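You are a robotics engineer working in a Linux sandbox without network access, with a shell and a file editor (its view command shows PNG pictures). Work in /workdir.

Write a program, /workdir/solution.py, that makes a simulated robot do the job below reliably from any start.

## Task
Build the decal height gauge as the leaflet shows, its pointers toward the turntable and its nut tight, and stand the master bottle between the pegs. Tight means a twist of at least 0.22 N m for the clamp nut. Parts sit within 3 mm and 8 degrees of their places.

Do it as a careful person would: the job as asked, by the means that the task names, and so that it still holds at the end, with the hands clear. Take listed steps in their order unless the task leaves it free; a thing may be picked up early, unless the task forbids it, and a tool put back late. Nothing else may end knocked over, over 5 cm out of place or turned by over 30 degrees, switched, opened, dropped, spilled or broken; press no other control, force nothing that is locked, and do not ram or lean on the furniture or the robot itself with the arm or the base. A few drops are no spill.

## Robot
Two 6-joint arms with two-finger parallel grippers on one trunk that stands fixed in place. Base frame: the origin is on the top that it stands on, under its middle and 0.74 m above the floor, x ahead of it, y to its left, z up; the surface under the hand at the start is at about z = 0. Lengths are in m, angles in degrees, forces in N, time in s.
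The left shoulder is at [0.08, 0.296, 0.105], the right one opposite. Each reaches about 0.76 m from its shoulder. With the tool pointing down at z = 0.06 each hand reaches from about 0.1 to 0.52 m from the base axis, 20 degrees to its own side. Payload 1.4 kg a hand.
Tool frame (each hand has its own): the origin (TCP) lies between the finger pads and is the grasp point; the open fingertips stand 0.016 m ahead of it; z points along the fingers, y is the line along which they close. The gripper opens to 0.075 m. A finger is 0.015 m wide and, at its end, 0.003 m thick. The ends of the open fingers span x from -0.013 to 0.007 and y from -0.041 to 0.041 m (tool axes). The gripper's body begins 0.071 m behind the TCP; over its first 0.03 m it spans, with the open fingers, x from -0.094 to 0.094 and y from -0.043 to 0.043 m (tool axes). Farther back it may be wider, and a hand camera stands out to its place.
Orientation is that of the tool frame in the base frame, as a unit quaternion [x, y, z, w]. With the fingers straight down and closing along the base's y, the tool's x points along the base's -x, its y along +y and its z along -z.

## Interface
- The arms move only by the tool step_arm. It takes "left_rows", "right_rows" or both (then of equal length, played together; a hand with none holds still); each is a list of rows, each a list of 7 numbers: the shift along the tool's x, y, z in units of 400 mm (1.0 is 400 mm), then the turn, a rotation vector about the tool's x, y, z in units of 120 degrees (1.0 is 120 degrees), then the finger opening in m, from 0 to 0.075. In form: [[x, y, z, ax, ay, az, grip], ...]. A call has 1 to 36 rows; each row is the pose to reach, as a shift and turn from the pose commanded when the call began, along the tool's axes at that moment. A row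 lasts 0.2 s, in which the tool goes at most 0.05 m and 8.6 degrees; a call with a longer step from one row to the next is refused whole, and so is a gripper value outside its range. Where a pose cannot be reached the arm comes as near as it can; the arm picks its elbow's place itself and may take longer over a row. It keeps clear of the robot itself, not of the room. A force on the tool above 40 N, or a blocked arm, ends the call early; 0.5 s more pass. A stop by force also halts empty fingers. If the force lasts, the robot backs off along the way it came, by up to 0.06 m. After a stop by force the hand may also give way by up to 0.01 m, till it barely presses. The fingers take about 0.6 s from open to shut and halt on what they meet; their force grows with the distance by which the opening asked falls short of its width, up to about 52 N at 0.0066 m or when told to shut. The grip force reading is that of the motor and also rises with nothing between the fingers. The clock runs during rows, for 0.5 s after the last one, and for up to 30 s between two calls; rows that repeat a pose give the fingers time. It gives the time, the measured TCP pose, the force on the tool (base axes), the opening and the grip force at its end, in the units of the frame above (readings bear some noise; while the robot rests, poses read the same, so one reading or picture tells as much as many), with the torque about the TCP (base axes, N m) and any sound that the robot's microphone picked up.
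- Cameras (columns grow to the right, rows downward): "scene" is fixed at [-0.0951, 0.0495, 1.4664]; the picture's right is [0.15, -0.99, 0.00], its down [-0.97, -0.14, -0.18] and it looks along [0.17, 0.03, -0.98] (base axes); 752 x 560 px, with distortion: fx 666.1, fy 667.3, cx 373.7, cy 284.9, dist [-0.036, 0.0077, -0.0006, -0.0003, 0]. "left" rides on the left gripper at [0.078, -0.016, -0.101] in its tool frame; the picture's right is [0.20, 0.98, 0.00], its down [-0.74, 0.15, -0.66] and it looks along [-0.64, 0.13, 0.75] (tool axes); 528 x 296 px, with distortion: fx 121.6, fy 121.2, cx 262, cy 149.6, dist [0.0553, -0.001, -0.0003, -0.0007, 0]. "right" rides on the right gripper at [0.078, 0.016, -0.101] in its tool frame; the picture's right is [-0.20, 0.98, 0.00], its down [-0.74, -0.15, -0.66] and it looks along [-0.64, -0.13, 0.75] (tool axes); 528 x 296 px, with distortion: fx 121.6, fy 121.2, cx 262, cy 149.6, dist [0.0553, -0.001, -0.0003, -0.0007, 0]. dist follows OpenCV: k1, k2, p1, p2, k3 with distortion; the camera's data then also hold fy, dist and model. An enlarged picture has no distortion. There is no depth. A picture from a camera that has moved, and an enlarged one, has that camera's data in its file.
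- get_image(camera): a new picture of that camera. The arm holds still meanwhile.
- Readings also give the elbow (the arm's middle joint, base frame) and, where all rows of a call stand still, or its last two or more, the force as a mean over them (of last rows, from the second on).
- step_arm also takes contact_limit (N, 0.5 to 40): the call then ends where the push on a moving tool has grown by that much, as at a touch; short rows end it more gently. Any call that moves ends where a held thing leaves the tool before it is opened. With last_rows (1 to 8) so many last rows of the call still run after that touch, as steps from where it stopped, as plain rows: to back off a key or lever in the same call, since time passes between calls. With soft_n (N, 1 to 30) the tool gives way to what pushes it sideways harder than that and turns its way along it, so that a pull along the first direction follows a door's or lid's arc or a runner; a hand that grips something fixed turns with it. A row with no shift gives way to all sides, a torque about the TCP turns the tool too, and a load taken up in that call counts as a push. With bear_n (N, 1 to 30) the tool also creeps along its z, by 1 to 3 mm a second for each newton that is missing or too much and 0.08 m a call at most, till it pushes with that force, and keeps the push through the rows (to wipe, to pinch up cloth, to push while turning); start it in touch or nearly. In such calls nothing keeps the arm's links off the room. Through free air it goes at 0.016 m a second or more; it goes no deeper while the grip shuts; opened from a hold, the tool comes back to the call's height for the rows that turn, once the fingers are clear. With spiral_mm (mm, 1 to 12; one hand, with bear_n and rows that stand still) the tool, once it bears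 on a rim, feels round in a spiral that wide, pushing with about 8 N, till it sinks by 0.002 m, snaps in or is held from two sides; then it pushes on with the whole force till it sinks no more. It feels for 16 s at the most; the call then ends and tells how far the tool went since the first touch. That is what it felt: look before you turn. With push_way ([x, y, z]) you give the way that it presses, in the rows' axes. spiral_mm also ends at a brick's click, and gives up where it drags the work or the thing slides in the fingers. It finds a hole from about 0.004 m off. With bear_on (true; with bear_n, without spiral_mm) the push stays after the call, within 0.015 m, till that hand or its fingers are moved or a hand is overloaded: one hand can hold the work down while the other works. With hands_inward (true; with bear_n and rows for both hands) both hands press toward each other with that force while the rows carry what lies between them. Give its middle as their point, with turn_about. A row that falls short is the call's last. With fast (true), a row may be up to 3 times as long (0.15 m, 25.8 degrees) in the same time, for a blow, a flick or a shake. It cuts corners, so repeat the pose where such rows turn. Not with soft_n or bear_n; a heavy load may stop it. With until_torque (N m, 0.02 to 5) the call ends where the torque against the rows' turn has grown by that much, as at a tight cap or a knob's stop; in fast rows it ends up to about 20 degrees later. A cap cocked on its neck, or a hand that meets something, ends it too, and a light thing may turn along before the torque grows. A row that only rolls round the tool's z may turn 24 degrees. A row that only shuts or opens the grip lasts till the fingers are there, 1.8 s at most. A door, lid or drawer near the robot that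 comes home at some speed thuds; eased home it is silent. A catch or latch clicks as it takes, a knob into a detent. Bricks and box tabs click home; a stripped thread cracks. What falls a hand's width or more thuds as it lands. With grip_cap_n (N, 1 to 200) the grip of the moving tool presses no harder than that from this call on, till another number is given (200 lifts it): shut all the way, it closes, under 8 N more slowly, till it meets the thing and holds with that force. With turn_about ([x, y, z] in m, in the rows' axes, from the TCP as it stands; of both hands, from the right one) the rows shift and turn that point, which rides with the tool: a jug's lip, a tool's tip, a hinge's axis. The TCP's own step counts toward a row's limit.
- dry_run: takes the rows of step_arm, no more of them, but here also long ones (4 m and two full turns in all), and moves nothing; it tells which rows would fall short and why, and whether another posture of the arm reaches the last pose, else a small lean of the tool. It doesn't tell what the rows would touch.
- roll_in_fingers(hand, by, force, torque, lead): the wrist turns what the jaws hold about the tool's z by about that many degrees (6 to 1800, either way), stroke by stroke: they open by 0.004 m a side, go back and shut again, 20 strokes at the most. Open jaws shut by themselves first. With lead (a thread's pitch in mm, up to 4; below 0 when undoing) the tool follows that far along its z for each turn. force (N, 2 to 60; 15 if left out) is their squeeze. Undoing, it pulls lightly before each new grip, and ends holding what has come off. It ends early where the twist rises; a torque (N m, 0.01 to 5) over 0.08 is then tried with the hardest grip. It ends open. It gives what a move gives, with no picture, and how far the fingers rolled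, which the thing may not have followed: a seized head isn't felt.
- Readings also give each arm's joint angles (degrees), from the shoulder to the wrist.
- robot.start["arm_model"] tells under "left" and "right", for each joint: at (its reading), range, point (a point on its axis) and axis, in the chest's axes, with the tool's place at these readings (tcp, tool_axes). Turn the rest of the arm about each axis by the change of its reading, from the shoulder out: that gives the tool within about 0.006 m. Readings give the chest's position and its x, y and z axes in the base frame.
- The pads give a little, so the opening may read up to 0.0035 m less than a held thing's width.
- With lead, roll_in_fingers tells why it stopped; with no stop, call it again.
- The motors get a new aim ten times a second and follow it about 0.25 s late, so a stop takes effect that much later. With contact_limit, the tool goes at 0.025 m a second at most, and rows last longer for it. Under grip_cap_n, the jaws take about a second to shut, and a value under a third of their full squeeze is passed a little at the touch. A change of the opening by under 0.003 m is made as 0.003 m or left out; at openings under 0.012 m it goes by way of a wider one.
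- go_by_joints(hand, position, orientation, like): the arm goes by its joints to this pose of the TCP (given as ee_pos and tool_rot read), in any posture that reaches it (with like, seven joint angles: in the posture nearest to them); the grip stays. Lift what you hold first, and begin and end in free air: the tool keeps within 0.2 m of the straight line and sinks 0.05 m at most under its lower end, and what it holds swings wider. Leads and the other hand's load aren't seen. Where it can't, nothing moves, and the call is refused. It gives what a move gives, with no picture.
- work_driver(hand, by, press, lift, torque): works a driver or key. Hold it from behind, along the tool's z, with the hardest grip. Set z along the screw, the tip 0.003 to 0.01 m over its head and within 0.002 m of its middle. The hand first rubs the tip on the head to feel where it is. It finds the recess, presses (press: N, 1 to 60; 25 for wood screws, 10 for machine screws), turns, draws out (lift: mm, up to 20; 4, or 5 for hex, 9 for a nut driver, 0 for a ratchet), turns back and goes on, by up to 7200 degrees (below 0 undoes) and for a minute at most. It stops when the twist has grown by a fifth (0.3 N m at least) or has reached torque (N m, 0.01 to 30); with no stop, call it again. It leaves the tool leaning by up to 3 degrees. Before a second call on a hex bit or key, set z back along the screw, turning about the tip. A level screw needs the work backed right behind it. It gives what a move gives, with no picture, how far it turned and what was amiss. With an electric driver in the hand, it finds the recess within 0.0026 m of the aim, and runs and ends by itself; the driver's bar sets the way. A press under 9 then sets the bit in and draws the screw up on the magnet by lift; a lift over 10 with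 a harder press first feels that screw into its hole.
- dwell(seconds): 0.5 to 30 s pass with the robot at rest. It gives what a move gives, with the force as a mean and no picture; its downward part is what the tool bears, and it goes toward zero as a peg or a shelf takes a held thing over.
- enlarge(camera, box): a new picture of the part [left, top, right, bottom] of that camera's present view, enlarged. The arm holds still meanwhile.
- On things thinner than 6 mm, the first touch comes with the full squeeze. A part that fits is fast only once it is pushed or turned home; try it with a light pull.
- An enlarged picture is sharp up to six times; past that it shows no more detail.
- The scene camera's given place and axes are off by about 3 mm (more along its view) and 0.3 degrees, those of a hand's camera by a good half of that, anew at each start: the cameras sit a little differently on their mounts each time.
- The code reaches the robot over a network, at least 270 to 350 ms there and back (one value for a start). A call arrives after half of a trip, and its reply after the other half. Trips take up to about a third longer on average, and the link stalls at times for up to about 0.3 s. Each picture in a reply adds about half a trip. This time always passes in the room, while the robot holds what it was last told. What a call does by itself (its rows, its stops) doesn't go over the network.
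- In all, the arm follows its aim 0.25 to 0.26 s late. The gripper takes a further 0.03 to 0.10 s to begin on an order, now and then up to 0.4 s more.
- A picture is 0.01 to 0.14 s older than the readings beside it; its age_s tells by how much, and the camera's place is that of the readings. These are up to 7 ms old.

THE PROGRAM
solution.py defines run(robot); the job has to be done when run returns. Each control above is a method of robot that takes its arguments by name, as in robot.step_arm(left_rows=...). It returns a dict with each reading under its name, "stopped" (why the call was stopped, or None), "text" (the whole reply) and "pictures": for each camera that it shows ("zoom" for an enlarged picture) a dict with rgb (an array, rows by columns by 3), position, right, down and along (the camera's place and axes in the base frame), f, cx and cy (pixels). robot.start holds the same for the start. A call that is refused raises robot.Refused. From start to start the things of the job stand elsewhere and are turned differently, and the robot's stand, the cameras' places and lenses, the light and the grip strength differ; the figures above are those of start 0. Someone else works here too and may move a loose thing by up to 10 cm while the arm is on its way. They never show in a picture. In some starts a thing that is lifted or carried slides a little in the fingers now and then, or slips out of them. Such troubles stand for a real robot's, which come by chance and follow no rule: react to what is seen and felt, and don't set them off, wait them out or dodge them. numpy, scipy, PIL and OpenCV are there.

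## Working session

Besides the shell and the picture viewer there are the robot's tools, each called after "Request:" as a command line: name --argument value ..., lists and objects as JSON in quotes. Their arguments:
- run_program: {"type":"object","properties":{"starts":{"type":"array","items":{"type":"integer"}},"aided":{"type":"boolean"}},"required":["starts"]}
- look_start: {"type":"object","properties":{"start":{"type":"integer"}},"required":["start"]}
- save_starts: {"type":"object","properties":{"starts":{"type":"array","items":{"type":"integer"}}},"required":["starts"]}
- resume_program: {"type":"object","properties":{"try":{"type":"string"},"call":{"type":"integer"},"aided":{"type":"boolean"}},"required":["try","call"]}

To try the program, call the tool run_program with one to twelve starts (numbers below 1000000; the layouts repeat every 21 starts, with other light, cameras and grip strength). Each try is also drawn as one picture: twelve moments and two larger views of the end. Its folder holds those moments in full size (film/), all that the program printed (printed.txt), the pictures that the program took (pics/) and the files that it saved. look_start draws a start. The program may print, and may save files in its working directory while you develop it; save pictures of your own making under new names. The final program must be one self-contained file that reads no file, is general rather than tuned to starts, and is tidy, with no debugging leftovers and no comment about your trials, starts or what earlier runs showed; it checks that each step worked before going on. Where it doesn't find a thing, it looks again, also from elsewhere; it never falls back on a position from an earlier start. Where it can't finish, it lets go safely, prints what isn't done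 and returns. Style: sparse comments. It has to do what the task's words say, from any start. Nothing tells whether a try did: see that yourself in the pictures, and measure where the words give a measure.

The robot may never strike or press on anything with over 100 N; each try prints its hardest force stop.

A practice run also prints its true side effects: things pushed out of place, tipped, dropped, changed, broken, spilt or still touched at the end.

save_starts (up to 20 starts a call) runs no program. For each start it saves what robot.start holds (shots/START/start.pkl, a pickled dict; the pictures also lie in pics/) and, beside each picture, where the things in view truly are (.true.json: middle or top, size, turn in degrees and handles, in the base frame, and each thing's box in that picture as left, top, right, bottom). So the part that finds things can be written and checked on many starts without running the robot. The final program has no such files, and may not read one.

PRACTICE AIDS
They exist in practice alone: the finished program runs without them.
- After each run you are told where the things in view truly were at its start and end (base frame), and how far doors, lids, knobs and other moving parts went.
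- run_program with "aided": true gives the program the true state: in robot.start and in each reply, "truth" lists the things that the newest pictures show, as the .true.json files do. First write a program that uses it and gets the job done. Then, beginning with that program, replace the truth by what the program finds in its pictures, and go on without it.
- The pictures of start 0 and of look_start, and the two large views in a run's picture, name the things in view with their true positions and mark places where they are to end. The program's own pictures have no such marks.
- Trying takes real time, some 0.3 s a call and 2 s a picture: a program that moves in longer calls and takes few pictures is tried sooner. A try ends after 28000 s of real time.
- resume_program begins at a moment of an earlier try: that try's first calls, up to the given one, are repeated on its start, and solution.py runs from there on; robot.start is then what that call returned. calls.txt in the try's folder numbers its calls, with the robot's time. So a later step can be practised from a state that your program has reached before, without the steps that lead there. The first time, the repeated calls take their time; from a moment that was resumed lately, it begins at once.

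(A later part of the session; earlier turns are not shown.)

```bash
cd /workdir; cat src/a_kin.py src/b_shapes.py
```

```text
"""Builds the decal height gauge and stands the master bottle on its turntable."""
import itertools
import math
from collections import namedtuple

import cv2
import numpy as np
from scipy.spatial.transform import Rotation

EX, EY, EZ = np.eye(3)
DEG = math.pi / 180
MM = 0.001


class Trouble(Exception):
    """A step did not work."""


# Geometry. Most of it takes single values and stacks of them alike.

def turns(axis, angle):
    c, s = np.cos(angle), np.sin(angle)
    R = np.zeros(np.shape(angle) + (3, 3))
    i, j = (axis + 1) % 3, (axis + 2) % 3
    R[..., axis, axis] = 1
    R[..., i, i] = R[..., j, j] = c
    R[..., j, i], R[..., i, j] = s, -s
    return R


def pose(R=np.eye(3), p=(0, 0, 0)):
    T = np.zeros(np.broadcast_shapes(np.shape(R)[:-2], np.shape(p)[:-1]) + (4, 4))
    T[..., :3, :3], T[..., :3, 3], T[..., 3, 3] = R, p, 1
    return T


def shift(x=0.0, y=0.0, z=0.0):
    return pose(p=np.stack(np.broadcast_arrays(x, y, z), -1))


def spin(angle, axis=2):
    return pose(turns(axis, angle))


def inv(T):
    R = np.swapaxes(T[..., :3, :3], -1, -2)
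    return pose(R, -(R @ T[..., :3, 3:])[..., 0])


def apply(T, P):
    return np.asarray(P) @ np.swapaxes(T[..., :3, :3], -1, -2) + (T[:3, 3] if T.ndim == 2 else T[..., None, :3, 3])


def rot(v):
    return cv2.Rodrigues(np.array(v, float))[0]


def rotvec(R):
    v = np.array([R[2, 1] - R[1, 2], R[0, 2] - R[2, 0], R[1, 0] - R[0, 1]]) / 2
    s = norm(v)
    return v * math.atan2(s, (R[0, 0] + R[1, 1] + R[2, 2] - 1) / 2) / s if s > 1e-12 else v


def from_quaternion(q):
    v = np.array(q[:3], float)
    return rot(v * 2 * math.atan2(norm(v), q[3]) / max(norm(v), 1e-12))


def twist(x):
    return pose(rot(x[3:]), x[:3])


def screw(T):
    """Carries a small motion (shift, turn) out of the frame T into the frame that T is given in."""
    A = np.zeros((6, 6))
    A[:3, :3] = A[3:, 3:] = T[:3, :3]
    A[:3, 3:] = np.cross(T[:3, 3], T[:3, :3].T).T
    return A


def norm(v):
    return np.sqrt(np.square(v).sum(-1))


def wrap(a, period=2 * math.pi):
    return (a + period / 2) % period - period / 2


def yaw_of(T):
    return math.atan2(T[1, 0], T[0, 0])


def spread(shift_mm, turn_deg):
    return np.concatenate([np.broadcast_to(shift_mm, 3) * MM, np.broadcast_to(turn_deg, 3) * DEG])


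# The arms' kinematics.

SIDE = {'left': 1.0, 'right': -1.0}
UPPER, FORE, FORE_UP, WRIST, HAND, HAND_OFF = 0.264, 0.245, 0.06, 0.074, 0.1663, 0.044
JOINT_AXES = (2, 1, 1, 1, 2, 0)
JOINT_PLACES = ((0, 0, 0), (0.02, 0, 0), (0, 0, UPPER), (FORE, 0, FORE_UP), (WRIST, 0, 0), (0, 0, 0))
TOOL = pose(turns(1, math.pi / 2), (HAND, 0, -HAND_OFF))


def links(q):
    """The frames of five links and the tool, seen from the arm's root."""
    frames = [spin(q[..., 0])]
    for j in range(1, 6):
        frames.append(frames[-1] @ pose(turns(JOINT_AXES[j], q[..., j]), JOINT_PLACES[j]))
    frames[5] = frames[5] @ TOOL
    return np.stack(frames, -3)


def joint_lines(frames):
    return frames[[0, 1, 2, 3, 4, 4], :3, 3], frames[[0, 1, 2, 3, 4, 4], :3, JOINT_AXES]


def jacobian(frames, point):
    P, A = joint_lines(frames)
    return np.vstack([np.cross(A, point - P).T, A.T])


def solve_joints(T):
    """Joint angles for a tool pose seen from the root, whatever their limits; NaN where it is out of reach."""
    wrist = T @ inv(TOOL)
    w = wrist[..., :3, 3]
    swing, out = np.arctan2(w[..., 1], w[..., 0]), norm(w[..., :2])
    M = turns(2, -swing) @ wrist[..., :3, :3]
    pitch = wrap(np.arctan2(-M[..., 2, 0], M[..., 0, 0]) - math.pi / 2) + math.pi / 2
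    r, z = out - 0.02 - WRIST * np.cos(pitch), w[..., 2] + WRIST * np.sin(pitch)
    d, fore = np.hypot(r, z), math.hypot(FORE, FORE_UP)
    with np.errstate(invalid='ignore'):
        upper = np.arctan2(r, z) - np.arccos((UPPER ** 2 + d * d - fore ** 2) / (2 * UPPER * d))
    lower = math.atan2(FORE_UP, FORE) - np.arctan2(z - UPPER * np.cos(upper), r - UPPER * np.sin(upper))
    return np.stack([swing, upper, lower - upper, pitch - lower, np.arcsin(np.clip(M[..., 1, 0], -1, 1)),
                     np.arctan2(-M[..., 1, 2], M[..., 1, 1])], -1)


def aimed(heading, tilt):
    """The tool's turn with fingers down, closing across the heading, their tips leaning that way by the tilt."""
    return spin(heading) @ spin(math.pi - tilt, 1)
from a_kin import *
# ---
# Shapes, in mm. A part's origin is on its axis, at its foot.

def lathe(profile, n=32):
    """Faces swept by a (radius, height) outline that runs outward, upward, then inward; n = 4 gives a square."""
    angles = (np.arange(n + 1) + 0.5) * 2 * math.pi / n
    ring = np.stack([np.cos(angles), np.sin(angles)], 1) * (math.sqrt(2) if n == 4 else 1)
    faces = []
    for (r0, z0), (r1, z1) in zip(profile, profile[1:]):
        for u, v in zip(ring, ring[1:]):
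            quad = [(*(v * r0), z0), (*(v * r1), z1), (*(u * r1), z1), (*(u * r0), z0)]
            faces.append(np.array(quad[:3] if r0 == 0 else quad[:2] + quad[3:] if r1 == 0 else quad))
    return faces


def tube(outer, inner, z0, z1, cut_out, cut_in, n=32):
    profile = [(inner + cut_in, z0), (outer - cut_out, z0), (outer, z0 + cut_out), (outer, z1 - cut_out),
               (outer - cut_out, z1), (inner + cut_in, z1), (inner, z1 - cut_in), (inner, z0 + cut_in),
               (inner + cut_in, z0)]
    return lathe([p for p, q in zip(profile, [None] + profile) if p != q], n)


def loft(rings):
    rings = [np.array(ring, float) for ring in rings]
    walls = [np.array([a[i - 1], a[i], b[i], b[i - 1]]) for a, b in zip(rings, rings[1:]) for i in range(len(a))]
    return walls + [rings[-1], rings[0][::-1]]


def prism(outline, z0, z1):
    return loft([[(x, y, z) for x, y in outline] for z in (z0, z1)])


def block(x0, x1, y0, y1, z0, z1):
    return prism([(x0, y0), (x1, y0), (x1, y1), (x0, y1)], z0, z1)


def moved(faces, T):
    return [apply(T, f) for f in faces]


class Shape:
    """Faces that hide what lies behind them, edges that may show in a picture, and points spread over the skin."""

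    def __init__(self, *bodies, marks=()):
        triangles, edges = [], []
        for k, faces in enumerate(bodies + tuple(marks)):
            shared = {}
            for f in faces:
                normal = np.cross(f, np.roll(f, -1, 0)).sum(0)
                if k < len(bodies):
                    triangles += [f[[0, i, i + 1]] for i in range(1, len(f) - 1)]
                corners = [tuple(p) for p in np.round(f, 3) + 0.0]
                for a, b in zip(corners, corners[1:] + corners[:1]):
                    shared.setdefault((min(a, b), max(a, b)), []).append(normal / norm(normal))
            edges += [[a, b, *n] for (a, b), n in shared.items() if len(n) == 2 and n[0] @ n[1] < 0.9999]
        edges = np.array(edges)
        self.triangles = V = np.array(triangles) * MM
        self.a, self.b, self.n0, self.n1 = edges[:, 0] * MM, edges[:, 1] * MM, edges[:, 2], edges[:, 3]
        self.bend = np.arccos(np.clip((self.n0 * self.n1).sum(1), -1, 1))
        self.low, self.high = V.min((0, 1)), V.max((0, 1))
        self.middle = (self.low + self.high) / 2
        self.radius = norm(V - self.middle).max()
        area = np.cross(V[:, 1] - V[:, 0], V[:, 2] - V[:, 0])
        dice = np.random.default_rng(0)
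        k = np.searchsorted(np.cumsum(norm(area)), (np.arange(240) + 0.5) / 240 * norm(area).sum())
        self.skin = (V[k] * dice.dirichlet([2, 2, 2], len(k))[..., None]).sum(1)
        self.skin_normals = area[k] / norm(area[k])[:, None]


def box(x0, x1, y0, y1, z0, z1):
    return (x0 + x1) / 2, (y0 + y1) / 2, (z0 + z1) / 2, (x1 - x0) / 2, (y1 - y0) / 2, (z1 - z0) / 2, 0


def drum(r, z0, z1, x=0):
    return x, 0, (z0 + z1) / 2, r, r, (z1 - z0) / 2, 1


Grip = namedtuple('Grip', 'ahead z heading width awkward')


def grip(width, z, heading=0, ahead=0, awkward=False):
    return Grip(ahead * MM, z * MM, heading * DEG, width * MM, awkward)


class Kind:
    """A sort of thing: its look, a spot that shows well, rough solids, symmetry (0 folds: round), rests and grips."""

    def __init__(self, shape, colour, spot, solids, folds=0, two_sided=False, rests=(), grips=(), floor=0, weight=0.2):
        self.shape, self.colour, self.folds, self.two_sided = shape, colour, folds, two_sided
        self.spot, self.spot_size = np.array(spot[:3]) * MM, spot[3] * MM
        self.solids = np.array(solids, float) * ([MM] * 6 + [1])
        self.height = shape.high[2]
        self.rests = [np.eye(4)] + [shift(z=z * MM) @ spin(tip * DEG, axis) @ shift(z=-at * MM)
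                                    for axis, tip, at, z in rests]
        self.grips, self.floor, self.weight = grips, floor * MM, weight


def ring(colour, outer, inner, height, cut_out=0.5, cut_in=1.0, marks=()):
    return Kind(Shape(tube(outer, inner, 0, height, cut_out, cut_in), marks=marks), colour, (0, 0, 0.6 * height, 1.2 * outer),
                [drum(outer, 0, height)], 0, True, [(1, 90, height / 2, outer)],
                [grip(2 * outer, min(height - 6, 0.65 * height))])


SPINDLE, SOCKET, PEG_CIRCLE = 40, -68, 43
SPACERS = {'yellow': 16, 'green': 28, 'orange': 46, 'purple': 20}
QUARTERS = spin(np.arange(4) * math.pi / 2)


def make_kinds():
    slab = loft([[(x * (110 - cut), y * (70 - cut), z) for x, y in ((-1, -1), (1, -1), (1, 1), (-1, 1))]
                 for cut, z in ((0, 0.6), (0, 11.2), (0.8, 12))])
    screw_head = lathe([(0, 0), (4.6, 0), (4.6, 0.3), (0, 0.31)], 16)
    plate = Shape(slab, moved(lathe([(0, 0), (6, 0), (6, 32.4), (4.4, 34), (0, 34)], 24), shift(SPINDLE)),
                  moved(tube(18, 8.3, -2, 32, 0, 1.2, 4), shift(SOCKET)),
                  marks=[moved(screw_head, shift(x, y, 12.6)) for x in (-98, 98) for y in (-58, 58)])
    hole = moved(lathe([(5.8, 14), (4.9, 14.01), (4.3, 13.4), (4.3, 12)], 16), shift(PEG_CIRCLE))
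    spoke = [(20.2, -11, 0), (55, -11, 0), (55, 0, 0), (55, 11, 0), (20.2, 11, 0), (18.6, 13.5, 0), (16.3, 16.3, 0), (13.5, 18.6, 0)]
    star = apply(QUARTERS, spoke).reshape(-1, 3)
    bore = star / norm(star)[:, None]
    rings = (11.4 * bore, star, star + 14 * EZ, 11.4 * bore + 14 * EZ, 10.4 * bore + 13 * EZ, 10.4 * bore + EZ, 11.4 * bore)
    cross = Shape(loft(rings)[:-2], marks=[moved(hole, T) for T in QUARTERS])
    peg = Shape(lathe([(0, 0), (3, 0), (4, 1), (4, 11), (7, 11), (7, 22.6), (4.5, 27), (0, 27)], 24))
    column = Shape(lathe([(0, 0), (6.8, 0), (8, 1.2), (8, 20)], 4), lathe([(0, 19), (15, 19), (15, 24), (0, 24)]),
                   lathe([(6, 23), (6, 177), (4, 181), (0, 181)], 4),
                   lathe([(4, 180), (4, 204.8), (2.8, 206), (0, 206)], 24))
    pointer = Shape(tube(15, 6.35, 0, 12, 0, 1.5, 4), prism([(14, -8.2), (54, -3), (64, 0), (54, 3), (14, 8.2)], 3, 9))
    nut = Shape(lathe([(4.9, 0), (9.3, 0), (9.3, 6.2), (17.7, 6.2), (17.7, 20), (4.9, 20), (4.9, 0)]))
    bottle = Shape(lathe([(0, 0), (31.5, 0), (33.3, 3), (35.6, 40), (39.7, 120), (40.6, 148), (39.3, 160), (35.3, 168),
                          (31, 171.7), (26, 174.3), (16.6, 178.3), (16.6, 207.5), (0, 207.5)], 40))
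    lean = spin(-60.7 * DEG, 0)
    leaflet = Shape(moved(block(-210, 210, -308, 0, -2, 0), lean), marks=[moved(block(-191, -83, -85, -13, 0, 0.1), lean)])
    leaflet.skin = apply(lean, [(x, y, 0) for x in (-186, -175, -165, -92) for y in range(-78, -15, 6)]) * MM
    leaflet.skin_normals = np.tile(lean[:3, 2], (len(leaflet.skin), 1))
    kinds = {
        'plate': Kind(plate, 'blue', (0, 0, 12, 80), [box(-110, 110, -70, 70, 0, 12), drum(6, 0, 34, SPINDLE),
                                      box(SOCKET - 18, SOCKET + 18, -18, 18, 0, 32)], 1),
        'leaflet': Kind(leaflet, 'blue', (-137, -24, 43, 55), [box(-210, 210, -200, -z * 151 / 269, z, z + 15) for z in range(0, 270, 15)], 1),
        'rack': Kind(Shape(block(-95, 95, -20, 20, 0, 14)), 'wood', (0, 0, 14, 50), [box(-95, 95, -20, 20, 0, 14)], 2),
        'holder': Kind(Shape(block(-40, 40, -25, 25, 0, 5), tube(20, 8.4, -2, 26, 0, 1.5, 4)), 'wood',
                       (0, 0, 12, 32), [box(-40, 40, -25, 25, 0, 6), box(-20, 20, -20, 20, 0, 26)], 2),
        'bottle': Kind(bottle, 'red', (0, 0, 130, 55), [drum(36, 0, 45), drum(40.6, 45, 168), drum(33, 168, 176), drum(16.6, 176, 208)],
                       rests=[(1, 87.1, 100, 38.6)], grips=[grip(33, 190)], floor=179, weight=3.9),
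        'bush': ring('bronze', 10, 6.4, 22, 0.8, 0.8),
        'bearing': ring('steel', 22, 10.4, 11, marks=[lathe([(21, 3.85), (22, 3.85), (22, 7.15), (21, 7.15)])]),
        'cross': Kind(cross, 'black', (0, 0, 12, 40), [drum(23, 0, 14), box(-55, 55, -11, 11, 0, 14), box(-11, 11, -55, 55, 0, 14)], 4,
                      grips=[grip(47.5, 7, 45), grip(22, 7, 0, -42, True)]),
        'peg': Kind(peg, 'white', (0, 0, 20, 9), [drum(4, 0, 11), drum(7, 11, 27)], rests=[(1, 90, 13.5, 7), (1, 180, 0, 27)],
                    grips=[grip(14, 18)], floor=11),
        'column': Kind(column, 'steel', (0, 0, 24, 16), [box(-8, 8, -8, 8, 0, 19), drum(15, 19, 24), box(-6, 6, -6, 6, 24, 181),
                                         drum(4, 181, 206)], 4, rests=[(1, 93.3, 103, 10.3)], weight=1.1,
                       grips=[grip(12, z) for z in (163, 140, 110)] + [grip(8, 197, a, 0, True) for a in (0, 30, 60)]),
        'washer': ring('steel', 15, 4.6, 9),
        'nut': Kind(nut, 'black', (0, 0, 16, 20), [drum(10, 0, 6), drum(18, 6, 20)], rests=[(1, 180, 0, 20), (1, 90, 13, 17.6)],
                    grips=[grip(36, 14)], floor=2)}
    for colour, height in SPACERS.items():
        kinds[colour + ' spacer'] = ring(colour, 13, 9.05, height)
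        kinds[colour + ' pointer'] = Kind(pointer, colour, (10, 0, 9, 22), [box(-15, 15, -15, 15, 0, 12), box(15, 40, -8, 8, 3, 9),
                                                            box(40, 64, -5, 5, 3, 9)], 1, True, [(0, 90, 6, 15)],
                                          [grip(30, 6, a) for a in (0, 180)] + [grip(30, 6, a, -16, True) for a in (90, -90)])
    return kinds


KINDS = make_kinds()

# Cuts through a finger, in the tool's frame: z, from x, to x, inner y, outer y.
FINGER = np.array([(-61, -76, 5.9, 4.5, 25), (-42.6, -58, 5.9, 3.3, 20.3), (-12.5, -30, 5.9, 1.2, 7.55),
                   (0.4, -17.4, 5.9, 0.15, 5.3), (14.8, -4.8, 5.9, 0.25, 2.75)])
FINGER_RINGS = np.array([[(x0, y0, z), (x1, y0, z), (x1, y1, z), (x0, y1, z)] for z, x0, x1, y0, y1 in FINGER])
FINGERS = {side: Shape(loft(FINGER_RINGS[:, ::side] * [1, side, 1])) for side in (1, -1)}
PALM = Shape(block(-95, 8, -43, 43, -85, -59))


def clearance(points, T, solids):
    """How far each point lies from the nearest of the solids that stand at T; below zero within them."""
    d = np.abs(apply(inv(T), points)[..., None, :] - solids[:, :3])
    d[..., :2] = np.where(solids[:, 6:] > 0, norm(d[..., :2])[..., None] * [1, 0], d[..., :2])
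    d -= solids[:, 3:6]
    return (norm(np.maximum(d, 0)) + np.minimum(d.max(-1), 0)).min(-1)
```

```bash
cd /workdir; cat src/c_vision.py src/d_model.py
```

```text
from b_shapes import *
# ---
# Pictures, and fitting shapes to what they show. Here a shape's pose T is given in the camera's frame.

def sample(image, uv):
    uv = np.asarray(uv, np.float32)
    values = cv2.remap(image, uv.reshape(len(uv), -1, 2), None, cv2.INTER_LINEAR, borderMode=cv2.BORDER_REPLICATE)
    return values.reshape(uv.shape[:-1] + image.shape[2:])


def hidden(X, shape, T):
    """Which of the points lie behind the shape."""
    out = np.zeros(len(X), bool)
    middle, depth = apply(T, shape.middle), norm(X)
    along = X @ middle / depth
    near = np.flatnonzero((middle @ middle - along ** 2 < shape.radius ** 2) & (along - shape.radius < depth))
    if len(near):
        V = apply(T, shape.triangles)
        sides = np.cross(V, np.roll(V, -1, 1))
        normal = sides.sum(1)
        offset = (normal * V[:, 0]).sum(1)
        front = offset < 0
        P = X[near] * (1 - 0.6 * MM / depth[near, None])
        hit = P @ normal[front].T < offset[front]
        for k in range(3):
            hit &= P @ sides[front, k].T <= 0
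        out[near] = hit.any(1)
    return out


class Screens:
    """All that may stand between the camera and a shape: other shapes and balls."""

    def __init__(self, shapes, centres, radii):
        self.shapes, self.centres, self.radii = shapes, centres, radii
        self.middles = np.array([apply(T, shape.middle) for shape, T in shapes]).reshape(-1, 3)
        self.sizes = np.array([shape.radius for shape, T in shapes])

    @staticmethod
    def crossed(X, centres, radii):
        depth = norm(X)[:, None]
        along = np.clip(X @ centres.T / depth, 0, depth)
        return np.square(centres).sum(1) - 2 * along * (X @ centres.T / depth) + along ** 2 < radii ** 2

    def hide(self, X):
        out = self.crossed(X, self.centres, self.radii).any(1)
        for k in np.flatnonzero(self.crossed(X, self.middles, self.sizes).any(0)):
            out[~out] = hidden(X[~out], *self.shapes[k])
        return out


# Hue (degrees, or None for a grey), least and most saturation, least and most shade; all against the bench top.
COLOURS = {'blue': (133, 0.2, 0.6, -1, 0.3), 'wood': (305, 0.22, 0.45, -0.6, 0.2), 'red': (358, 0.35, 2, -1.4, 0.2),
           'bronze': (299, 0.26, 0.7, -1.2, -0.25), 'yellow': (283, 0.4, 2, -0.9, 0.4), 'orange': (322, 0.42, 2, -1.1, 0.3),
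           'green': (216, 0.38, 2, -1.2, 0.1), 'purple': (63, 0.28, 2, -1.1, 0.3),
           'white': (None, 0, 0.085, -0.45, 1), 'steel': (None, 0, 0.075, -0.6, 0.6), 'black': (None, 0, 0.09, -2, -0.5)}


def within(value, low, high, soft):
    return np.clip(np.minimum(value - low, high - value) / soft + 1, 0, 1)


def likeness(logs, colour):
    """How much like the colour each pixel is, from the logarithms of its red, green and blue over the bench top's."""
    red, blue = (logs[..., k] - logs[..., 1] - 0.09 for k in (0, 2))
    hue, *limits = COLOURS[colour]
    like = within(np.hypot(red, blue), *limits[:2], 0.1 if hue else 0.03) * within(logs.mean(-1), *limits[2:], 0.15)
    if hue:
        like *= within(wrap(np.arctan2(blue, red) / DEG - hue, 360), -9, 9, 8)
    return like.astype(np.float32)


class View:
    """A picture without distortion."""

    def __init__(self, camera, rgb, f, centre):
        self.camera, self.rgb, self.f, self.centre = camera, rgb, float(f), np.array(centre, float)
        self.size = np.array(rgb.shape[1::-1])
        self.cache = {}

    def pixels(self, X):
        return X[..., :2] / np.maximum(X[..., 2:], MM) * self.f + self.centre

    def rays(self, uv):
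        return np.concatenate([(uv - self.centre) / self.f, np.ones(uv.shape[:-1] + (1,))], -1)

    def shows(self, X):
        uv = self.pixels(X)
        return ((uv > 2) & (uv < self.size - 3)).all(-1) & (X[..., 2] > 0.01)

    def part(self, X, radius, most=1000):
        """The part that shows all within the radius of a point, made smaller if over so many pixels wide."""
        uv = self.pixels(X + radius * np.vstack([np.eye(3), -np.eye(3)]))
        low = np.clip(uv.min(0) - 8, 0, self.size - 16).astype(int)
        high = np.clip(uv.max(0) + 8, low + 16, self.size).astype(int)
        k = math.ceil((high - low).max() / most)
        rgb = self.rgb[low[1]:high[1], low[0]:high[0]]
        if k > 1:
            rgb = cv2.resize(rgb, None, fx=1 / k, fy=1 / k, interpolation=cv2.INTER_AREA)
        return View(self.camera, rgb, self.f / k, (self.centre - low + 0.5) / k - 0.5)

    def logs(self, blur):
        return np.log(cv2.GaussianBlur(self.rgb.astype(np.float32), (0, 0), blur) + 30)

    def logs_at(self, X):
        if 'smooth' not in self.cache:
            self.cache['smooth'] = cv2.GaussianBlur(self.rgb, (0, 0), 1.0)
        return np.log(sample(self.cache['smooth'], self.pixels(X)).astype(np.float32) + 30)

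    def likeness(self, colour):
        if colour not in self.cache:
            self.cache[colour] = likeness(self.logs(1.0) - self.camera.bench, colour)
        return self.cache[colour]

    def slopes(self, blur):
        if blur not in self.cache:
            image = self.logs(blur)
            self.cache[blur] = [cv2.Sobel(image, cv2.CV_32F, *d, scale=blur / 8) for d in ((1, 0), (0, 1))]
        return self.cache[blur]

    def edge_maps(self):
        """For each of twelve directions, how clearly an edge runs across it at each pixel."""
        if 'edges' not in self.cache:
            gx, gy = self.slopes(1.5)
            xx, xy, yy = (cv2.transform(a * b, np.ones((1, 3))) for a, b in ((gx, gx), (gx, gy), (gy, gy)))
            self.cache['edges'] = []
            for a in np.arange(12) * math.pi / 12:
                c, s = math.cos(a), math.sin(a)
                across = np.maximum(c * c * xx + 2 * c * s * xy + s * s * yy, 0)
                g = np.maximum(np.sqrt(across) - 1.5 * np.sqrt(np.maximum(xx + yy - across, 0)), 0)
                self.cache['edges'].append(g / (g + 0.05))
        return self.cache['edges']

    def edge_offsets(self, uv, normal, reach):
        """For each point the offset along its normal to the likeliest edge, and how clear that edge is."""
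        blur = 0.8 if reach < 3.5 else 1.5
        step = max(0.5, blur / 2)
        t = np.arange(-int(reach / step) - 2, int(reach / step) + 3) * step
        gx, gy = (sample(g, uv[:, None] + t[:, None] * normal[:, None]) for g in self.slopes(blur))
        nx, ny = normal.T[:, :, None, None]
        g = np.maximum(norm(gx * nx + gy * ny) - norm(gx * ny - gy * nx), 0)
        before, mid, after = g[:, :-2], g[:, 1:-1], g[:, 2:]
        clear = mid ** 2 / (mid ** 2 + 0.03 ** 2) * ((mid >= before) & (mid > after))
        best = (clear * np.exp(-0.5 * (t[1:-1] / (0.6 * reach)) ** 2)).argmax(1)
        k = np.arange(len(uv)), best
        bend = np.minimum(before[k] - 2 * mid[k] + after[k], -1e-9)
        return t[1:-1][best] + step * np.clip(0.5 * (before[k] - after[k]) / bend, -1, 1), clear[k]

    def shift_scores(self, uv, normal, weight, reach):
        """The mean edge strength under the points for every shift of them by up to so many pixels."""
        bins = np.round(np.arctan2(normal[:, 1], normal[:, 0]) / (math.pi / 12)).astype(int) % 12
        return shifted_mean([self.edge_maps()[k] for k in bins], uv, weight, reach)


def stitch(views):
    """Joins views of one camera from one place."""
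    f = max(view.f for view in views)
    corners = np.array([[-view.centre, view.size - 1 - view.centre] / np.array(view.f / f) for view in views])
    low = corners[:, 0].min(0)
    rgb = np.zeros((*(corners[:, 1].max(0) - low).astype(int)[::-1], 3), np.uint8)
    for view, (corner, _) in zip(views, corners):
        cv2.warpAffine(view.rgb, np.c_[np.eye(2) * f / view.f, corner - low], rgb.shape[1::-1], rgb, cv2.INTER_LINEAR,
                       cv2.BORDER_TRANSPARENT)
    return View(views[0].camera, rgb, f, -low)


def shifted_mean(maps, uv, weight, reach):
    total = np.zeros((2 * reach + 1, 2 * reach + 1), np.float32)
    for image, (u, v), w in zip(maps, np.round(uv).astype(int).tolist(), weight.tolist()):
        u0, v0 = max(u - reach, 0), max(v - reach, 0)
        patch = image[v0:max(v + reach + 1, 0), u0:max(u + reach + 1, 0)]
        du, dv = u0 - u + reach, v0 - v + reach
        total[dv:dv + patch.shape[0], du:du + patch.shape[1]] += w * patch
    return total / weight.sum()


def facing(shape, T):
    """The points of a shape's skin that face the camera."""
    X = apply(T, shape.skin)
    X = X[(shape.skin_normals @ T[:3, :3].T * X).sum(1) < -0.25 * norm(X)]
    return X[~hidden(X, shape, T)]


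class Outline:
    """Points along those edges of a shape that a view should show."""

    def __init__(self, view, shape, T, screens=None):
        self.view = view
        eye = inv(T)[:3, 3]
        f0, f1 = ((eye - shape.a) * shape.n0).sum(1) > 0, ((eye - shape.a) * shape.n1).sum(1) > 0
        A, B = apply(T, shape.a), apply(T, shape.b)
        rim = f0 != f1
        keep = np.flatnonzero((rim | (f0 & (shape.bend > 0.5))) & (np.maximum(A[:, 2], B[:, 2]) > 0.01))
        ends = np.cumsum(np.minimum(norm(view.pixels(A[keep]) - view.pixels(B[keep])), 1500))
        s = np.arange(1.25, ends[-1] if len(keep) else 0, 2.5)
        i = np.searchsorted(ends, s)
        e = keep[i]
        way = shape.b[e] - shape.a[e]
        P = shape.b[e] - way * ((ends[i] - s) / np.diff(ends, prepend=0)[i])[:, None]
        X = apply(T, P)
        ok = np.flatnonzero(view.shows(X))
        framed = len(ok) / max(len(X), 1)
        ok = ok[::len(ok) // 500 + 1]
        ok = ok[~hidden(X[ok], shape, T)]
        count = len(ok)
        if screens:
            ok = ok[~screens.hide(X[ok])]
        self.share = framed * len(ok) / max(count, 1)
        self.P, self.way = P[ok], way[ok] / norm(way[ok])[:, None]
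        self.weight = np.where(rim[e], 1.0, np.where(shape.bend[e] > 1.2, 0.6, 0.3))[ok]

    def project(self, T):
        """The points' pixels, their normals, and how the pixels move with a small motion of the shape."""
        X = apply(T, self.P)
        uv = self.view.pixels(X)
        G = (T[:2, :3] - (X[:, :2] / X[:, 2:])[..., None] * T[2, :3]) * (self.view.f / X[:, 2, None, None])
        t = (G @ self.way[..., None])[..., 0]
        normal = np.stack([t[:, 1], -t[:, 0]], 1) / (norm(t)[:, None] + 1e-12)
        return uv, normal, np.concatenate([G, np.cross(self.P[:, None], G)], 2)


Fit = namedtuple('Fit', 'motion information pull score share count')
FEW = 16


def rough_fit(outline, T, C):
    """The small motion that lays the outline best on the picture's edges, by trying shifts of it."""
    view = outline.view
    uv, normal, F = outline.project(T)
    mean = F.mean(0)
    warp = (normal[:, None] @ (F - mean))[:, 0]
    values, vectors = np.linalg.eig(C @ warp.T @ warp / len(warp))
    size, way = math.sqrt(max(values.real.max(), 0)), vectors[:, values.real.argmax()].real
    way = way * size / (math.sqrt(np.square(warp @ way).mean()) + 1e-12)
    rest = C - np.outer(way, way)
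    shifts = mean @ rest @ mean.T + np.eye(2)
    reach = int(min(3 * math.sqrt(shifts.diagonal().max()) + 1, 90))
    grid = np.stack(np.meshgrid(*[np.arange(-reach, reach + 1)] * 2), -1)
    unlikely = (grid @ np.linalg.inv(shifts) * grid).sum(-1)
    tries, few = [], slice(None, None, len(uv) // 150 + 1)
    count = min(int(size / 1.2), 6)
    for amount in np.arange(-count, count + 1) * 2.5 / (count + 0.5):
        uv, normal, F = outline.project(T @ twist(way * amount))
        scores = view.shift_scores(uv[few], normal[few], outline.weight[few], reach) - 0.008 * (unlikely + amount ** 2)
        tries.append((scores.max(), amount, tuple(grid.reshape(-1, 2)[scores.argmax()])))
    score, amount, best = max(tries)
    return way * amount + rest @ mean.T @ np.linalg.solve(shifts - 0.9 * np.eye(2), best)


def fit(view, shape, T, C, screens):
    """Fits a shape whose pose is known up to a small motion of covariance C; None where too little of it shows."""
    outline = Outline(view, shape, T, screens)
    if len(outline.P) < FEW:
        return None
    uv, normal, F = outline.project(T)
    doubt = math.sqrt((F @ C * F).sum(2).mean())
    motion = rough_fit(outline, T, C) if doubt > 1.5 else np.zeros(6)
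    slack = max(1.2, 0.35 * MM * view.f / norm(apply(T, shape.middle)))
    for k, reach in enumerate((7, 5, 3.4, 2.6, 2.2, 2.2) if doubt > 1.5 else (3.4, 2.6, 2.2)):
        if doubt > 1.5 and k in (0, 3):
            outline = Outline(view, shape, T @ twist(motion), screens)
            if len(outline.P) < FEW:
                return None
        uv, normal, F = outline.project(T @ twist(motion))
        J = (normal[:, None] @ F)[:, 0]
        offset, clear = view.edge_offsets(uv, normal, max(reach, 1.3 * slack))
        weight = clear * outline.weight * min(1.0, 80 / len(J)) / (0.35 * reach) ** 2
        start = motion
        for scale in (0.5, 0.35, 0.25):
            miss = offset - J @ (motion - start)
            w = weight / (1 + (miss / (scale * reach)) ** 2) ** 2
            H, pull = J.T @ (J * w[:, None]), J.T @ (w * (offset + J @ start))
            motion = C @ np.linalg.solve(np.eye(6) + H @ C, pull)
    score = np.average(clear * (np.abs(miss) < slack), weights=outline.weight)
    return Fit(motion, H, pull, float(score), outline.share, len(J))


def evidence(found, C):
    """The logarithm of how likely a fit is where the motion has covariance C."""
    M = np.eye(6) + found.information @ C
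    return (found.pull @ C @ np.linalg.solve(M, found.pull) - np.linalg.slogdet(M)[1]) / 2


def around(view, shape, T, uv, normal):
    """Pixels just outside a shape's outline."""
    uv = np.concatenate([uv + 3.5 * normal, uv - 3.5 * normal])
    return uv[~hidden(view.rays(uv) * 5, shape, T)]


def slide_fit(view, kind, T, reach):
    """The score of edges and colour together for the best shift of a kind of thing, and that shift in pixels."""
    outline, skin = Outline(view, kind.shape, T), facing(kind.shape, T)
    if len(outline.P) < FEW or not len(skin):
        return 0.0, np.zeros(2)
    uv, normal, weight = (a[::len(outline.P) // 70 + 1] for a in (*outline.project(T)[:2], outline.weight))
    scores = view.shift_scores(uv, normal, weight, reach)
    for sign, uv in ((0.5, view.pixels(skin[::len(skin) // 24 + 1])), (-0.4, around(view, kind.shape, T, uv, normal))):
        if len(uv):
            scores += sign * shifted_mean([view.likeness(kind.colour)] * len(uv), uv, np.ones(len(uv)), reach)
    return float(scores.max()), np.array(np.unravel_index(scores.argmax(), scores.shape)[::-1]) - reach
from c_vision import *
# ---
# What is believed about the robot and the things. One Kalman filter holds small corrections to all of it.
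# Each locate() gives a pose in the base frame and the matrix that turns the corrections into its motion.

class Belief:
    SIZE = 260

    def __init__(self):
        self.x, self.P, self.used = np.zeros(self.SIZE), np.zeros((self.SIZE, self.SIZE)), 0

    def add(self, sigma):
        part = slice(self.used, self.used + len(sigma))
        self.used = part.stop
        self.fade(part, sigma, 0)
        return part

    def fade(self, part, sigma, keep):
        self.x[part] *= keep
        self.P[part] *= keep
        self.P[:, part] *= keep
        self.P[part, part] += (1 - keep ** 2) * np.diag(np.square(sigma))

    def update(self, A, C, found):
        """Takes in a fit of the motion A x, whose covariance before it, with noise, was C."""
        PA = self.P @ A.T
        gain = PA @ np.linalg.inv(np.eye(6) + found.information @ C)
        self.x += gain @ found.pull
        self.P -= gain @ found.information @ PA.T
        self.P = (self.P + self.P.T) / 2


class Frame:
    """A pose within a parent frame, with a correction about a pivot along the parent's axes."""

    def __init__(self, belief, parent, T, sigma):
        self.belief, self.part = belief, belief.add(sigma)
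        self.attach(parent, T, sigma)

    def attach(self, parent, T, sigma, pivot=None):
        self.parent, self.pivot = parent, pose(p=T[:3, 3] if pivot is None else pivot)
        self.rest = inv(self.pivot) @ T
        self.belief.fade(self.part, sigma, 0)

    @property
    def local(self):
        return self.pivot @ twist(self.belief.x[self.part]) @ self.rest

    @property
    def pose(self):
        return self.parent.pose @ self.local if self.parent else self.local

    def locate(self):
        T, S = self.parent.locate() if self.parent else (np.eye(4), np.zeros((6, Belief.SIZE)))
        S[:, self.part] = screw(T @ self.pivot @ pose(p=self.belief.x[self.part][:3]))
        return T @ self.local, S


class Thing(Frame):
    def __init__(self, belief, name, kind):
        super().__init__(belief, None, np.eye(4), np.zeros(6))
        self.name, self.kind = name, KINDS[kind]
        self.known = self.placed = False
        self.misses, self.play, self.vague = 0, np.zeros(6), 4 * MM * (name == 'leaflet')
        self.refuted = []

    def loosen(self, sigma):
        self.belief.P[self.part, self.part] += np.diag(np.square(sigma))

    @property
    def middle(self):
        return apply(self.pose, self.kind.shape.middle)


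class Camera(Frame):
    def __init__(self, belief, name, parent, picture, tool, sigma):
        U, _, V = np.linalg.svd(np.array([picture['right'], picture['down'], picture['along']], float).T)
        super().__init__(belief, parent, inv(tool) @ pose(U @ V, picture['position']), sigma)
        self.name, self.size = name, np.array(picture['rgb'].shape[1::-1])
        self.focal = np.array([picture['f'], picture.get('fy', picture['f'])])
        self.centre, self.lens = np.array([picture['cx'], picture['cy']]), picture.get('dist', (0, 0))
        self.bench = None

    def box(self, point, zoom):
        """The part of the picture, enlarged by zoom, that has the point as near its middle as may be."""
        X = apply(inv(self.pose), point)
        x = X[:2] / max(X[2], 0.3 * norm(X))
        uv = x * (1 + self.lens[0] * (x @ x) + self.lens[1] * (x @ x) ** 2) * self.focal + self.centre
        half = self.size / zoom / 2
        uv = np.clip(uv, half, self.size - half)
        return [*(uv - half), *(uv + half)]


def row_of_balls(link, a, b, radius, count):
    return [(link, *p, radius) for p in np.linspace(a, b, count)]


def arm_balls(side):
    """Balls that fill the arm, but for its fingers: link, centre and radius."""
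    lens = (87, -19 * side, -112)
    balls = [(0, 0, 0, -75, 46), (0, 20, 0, -12, 56), (2, 0, 0, 0, 58), (2, 25, 0, 55, 56), (3, 0, 0, 0, 46),
             (3, 38, 0, 40, 40), (3, 74, 0, 62, 45), (5, -85, 0, -95, 22), (5, *lens, 16.5)]
    balls += row_of_balls(1, (0, 0, 45), (0, 0, 225), 44, 6) + row_of_balls(2, (70, 0, 60), (210, 0, 60), 42, 5)
    balls += row_of_balls(4, (-12, 0, 0), (66, 0, 0), 33, 4) + row_of_balls(5, (-8, 0, -123), lens, 8, 9)[:-1]
    for y in (-34, -17, 0, 17, 34):
        balls += row_of_balls(5, (-86, y, -71), (-1, y, -71), 14, 6)
    return np.array(balls)


def finger_points():
    corners = FINGER_RINGS[:, [0, 1, 2, 3, 0]]
    points = []
    for z in (14.8, 11, 7, 2, -4, -11, -19, -28, -38, -49, -60):
        ring_ = np.array([[np.interp(z, FINGER[:, 0], corners[:, i, k]) for k in range(3)] for i in range(5)])
        for a, b in zip(ring_, ring_[1:]):
            points += list(np.linspace(a, b, int(norm(b - a) / (6 + (16 - z) / 5)) + 1, endpoint=False))
    return (np.array(points) + [0.6, 0, 1]) * MM


FINGER_POINTS = finger_points()
POST = np.array(row_of_balls(0, (0, 0, 110), (-157, 0, 547), 27, 16) + [(0, -150, 0, 610, 45), (0, -120, 0, 680, 85),
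                                                                        (0, 0, 0, 70, 50), (0, 0, 0, 20, 58)])[:, 1:] * MM


class ArmModel:
    """An arm as it truly stands: its readings, corrected for its mounting, joint offsets, play and sag."""
    DRIFT = np.array([0.1, 0.1, 0.12, 0.15, 0.15, 0.2]) * DEG

    def __init__(self, belief, hand, start):
        self.belief, self.hand, self.side = belief, hand, SIDE[hand]
        self.low = np.array([-159 - 12.5 * self.side, -86, -86, -86, -80, -116]) * DEG
        self.high = np.array([159 - 12.5 * self.side, 116, 83, 86.3, 80, 116]) * DEG
        self.origin = shift(0.06, 0.3 * self.side, 0.105)
        self.root = Frame(belief, None, self.origin, spread(4, 1.0))
        self.zeros = belief.add(np.array([0.3, 1.3, 1.3, 1.5, 1.5, 1.5]) * DEG)
        self.backlash = belief.add(np.array([0.15, 0.1, 0.1, 0.15, 0.2, 0.3]) * DEG)
        self.sag = belief.add(np.array([0, 0.1, 0.15, 0.4, 0.5, 0]) * DEG)
        self.drift = belief.add(self.DRIFT)
        self.q, self.lean, self.payload, self.cached = self.joints_of(start), np.zeros(6), 0.0, None
        self.gap = start[hand + '_finger_gap']
        self.camera = Camera(belief, hand, self, start['pictures'][hand], self.read_pose(start),
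                             spread((1.7, 1.7, 3), 0.17))
        self.fingers = Frame(belief, self, np.eye(4), spread((0.4, 0.15, 0.4), 0.2))
        balls = arm_balls(self.side)
        self.ball_links, self.ball_places, self.radii = balls[:, 0].astype(int), balls[:, 1:4] * MM, balls[:, 4] * MM

    def read_pose(self, reply):
        return pose(from_quaternion(reply[self.hand + '_tool_rot']), reply[self.hand + '_ee_pos'])

    def joints_of(self, reply):
        """The joint angles that best agree with all that a reply tells of the arm."""
        r, s = reply[self.hand + '_joint angles'], self.side
        q = np.array([-s * r[0], r[1], r[3] - 90, r[4], s * (r[5] - 90), -s * r[6]]) * DEG
        frames, T = self.origin @ links(q), self.read_pose(reply)
        J, elbow = jacobian(frames, frames[5, :3, 3]), jacobian(frames, frames[2, :3, 3])[:3] * [1, 1, 0, 0, 0, 0]
        miss = np.concatenate([T[:3, 3] - frames[5, :3, 3], rotvec(T[:3, :3] @ frames[5, :3, :3].T),
                               reply[self.hand + '_elbow'] - frames[2, :3, 3], np.zeros(6)])
        weight = 1 / np.repeat([1e-4, 1e-3, 1.5e-4, 8e-4], [3, 3, 3, 6])
        return q + np.linalg.lstsq(np.vstack([J, elbow, np.eye(6)]) * weight[:, None], miss * weight, rcond=None)[0]

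    def kept(self, q):
        return 0.97 * math.exp(-norm(q - self.q) / (25 * DEG))

    def take_reading(self, reply):
        q = self.joints_of(reply)
        if norm(q - self.q) > 0.1 * DEG:
            self.belief.fade(self.drift, self.DRIFT, self.kept(q))
        self.q, self.gap = q, reply[self.hand + '_finger_gap']

    def loads(self, q):
        """The moments of the arm's weight about its joints."""
        frames = links(q)
        centres = frames[2, :3, 3], frames[3, :3, 3], apply(frames[5], (-0.04, 0, -0.11)), frames[5, :3, 3]
        return sum(-weight * jacobian(frames, centre)[2] * (np.arange(6) <= last) for centre, weight, last
                   in zip(centres, (10, 7, 10, self.payload), (1, 2, 5, 5)))

    def offsets(self, q, lean, kept=1.0):
        x = self.belief.x
        return x[self.zeros] + x[self.backlash] * lean + x[self.sag] * self.loads(q) + x[self.drift] * kept

    @property
    def frames(self):
        key = self.q.tobytes(), self.lean.tobytes(), self.belief.x.tobytes()
        if self.cached is None or self.cached[0] != key:
            self.cached = key, self.root.pose @ links(self.q + self.offsets(self.q, self.lean)), self.loads(self.q)
        return self.cached[1]

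    @property
    def pose(self):
        return self.frames[5]

    def locate(self):
        S, J = self.root.locate()[1], jacobian(self.frames, np.zeros(3))
        S[:, self.zeros] = S[:, self.drift] = J
        S[:, self.backlash], S[:, self.sag] = J * self.lean, J * self.cached[2]
        return self.pose, S

    def balls(self, frames):
        T = frames[..., self.ball_links, :3, :]
        return (T[..., :3] @ self.ball_places[..., None])[..., 0] + T[..., 3]

    def finger_poses(self):
        return [(FINGERS[side], self.fingers.pose @ shift(y=side * self.gap / 2)) for side in (1, -1)]
```

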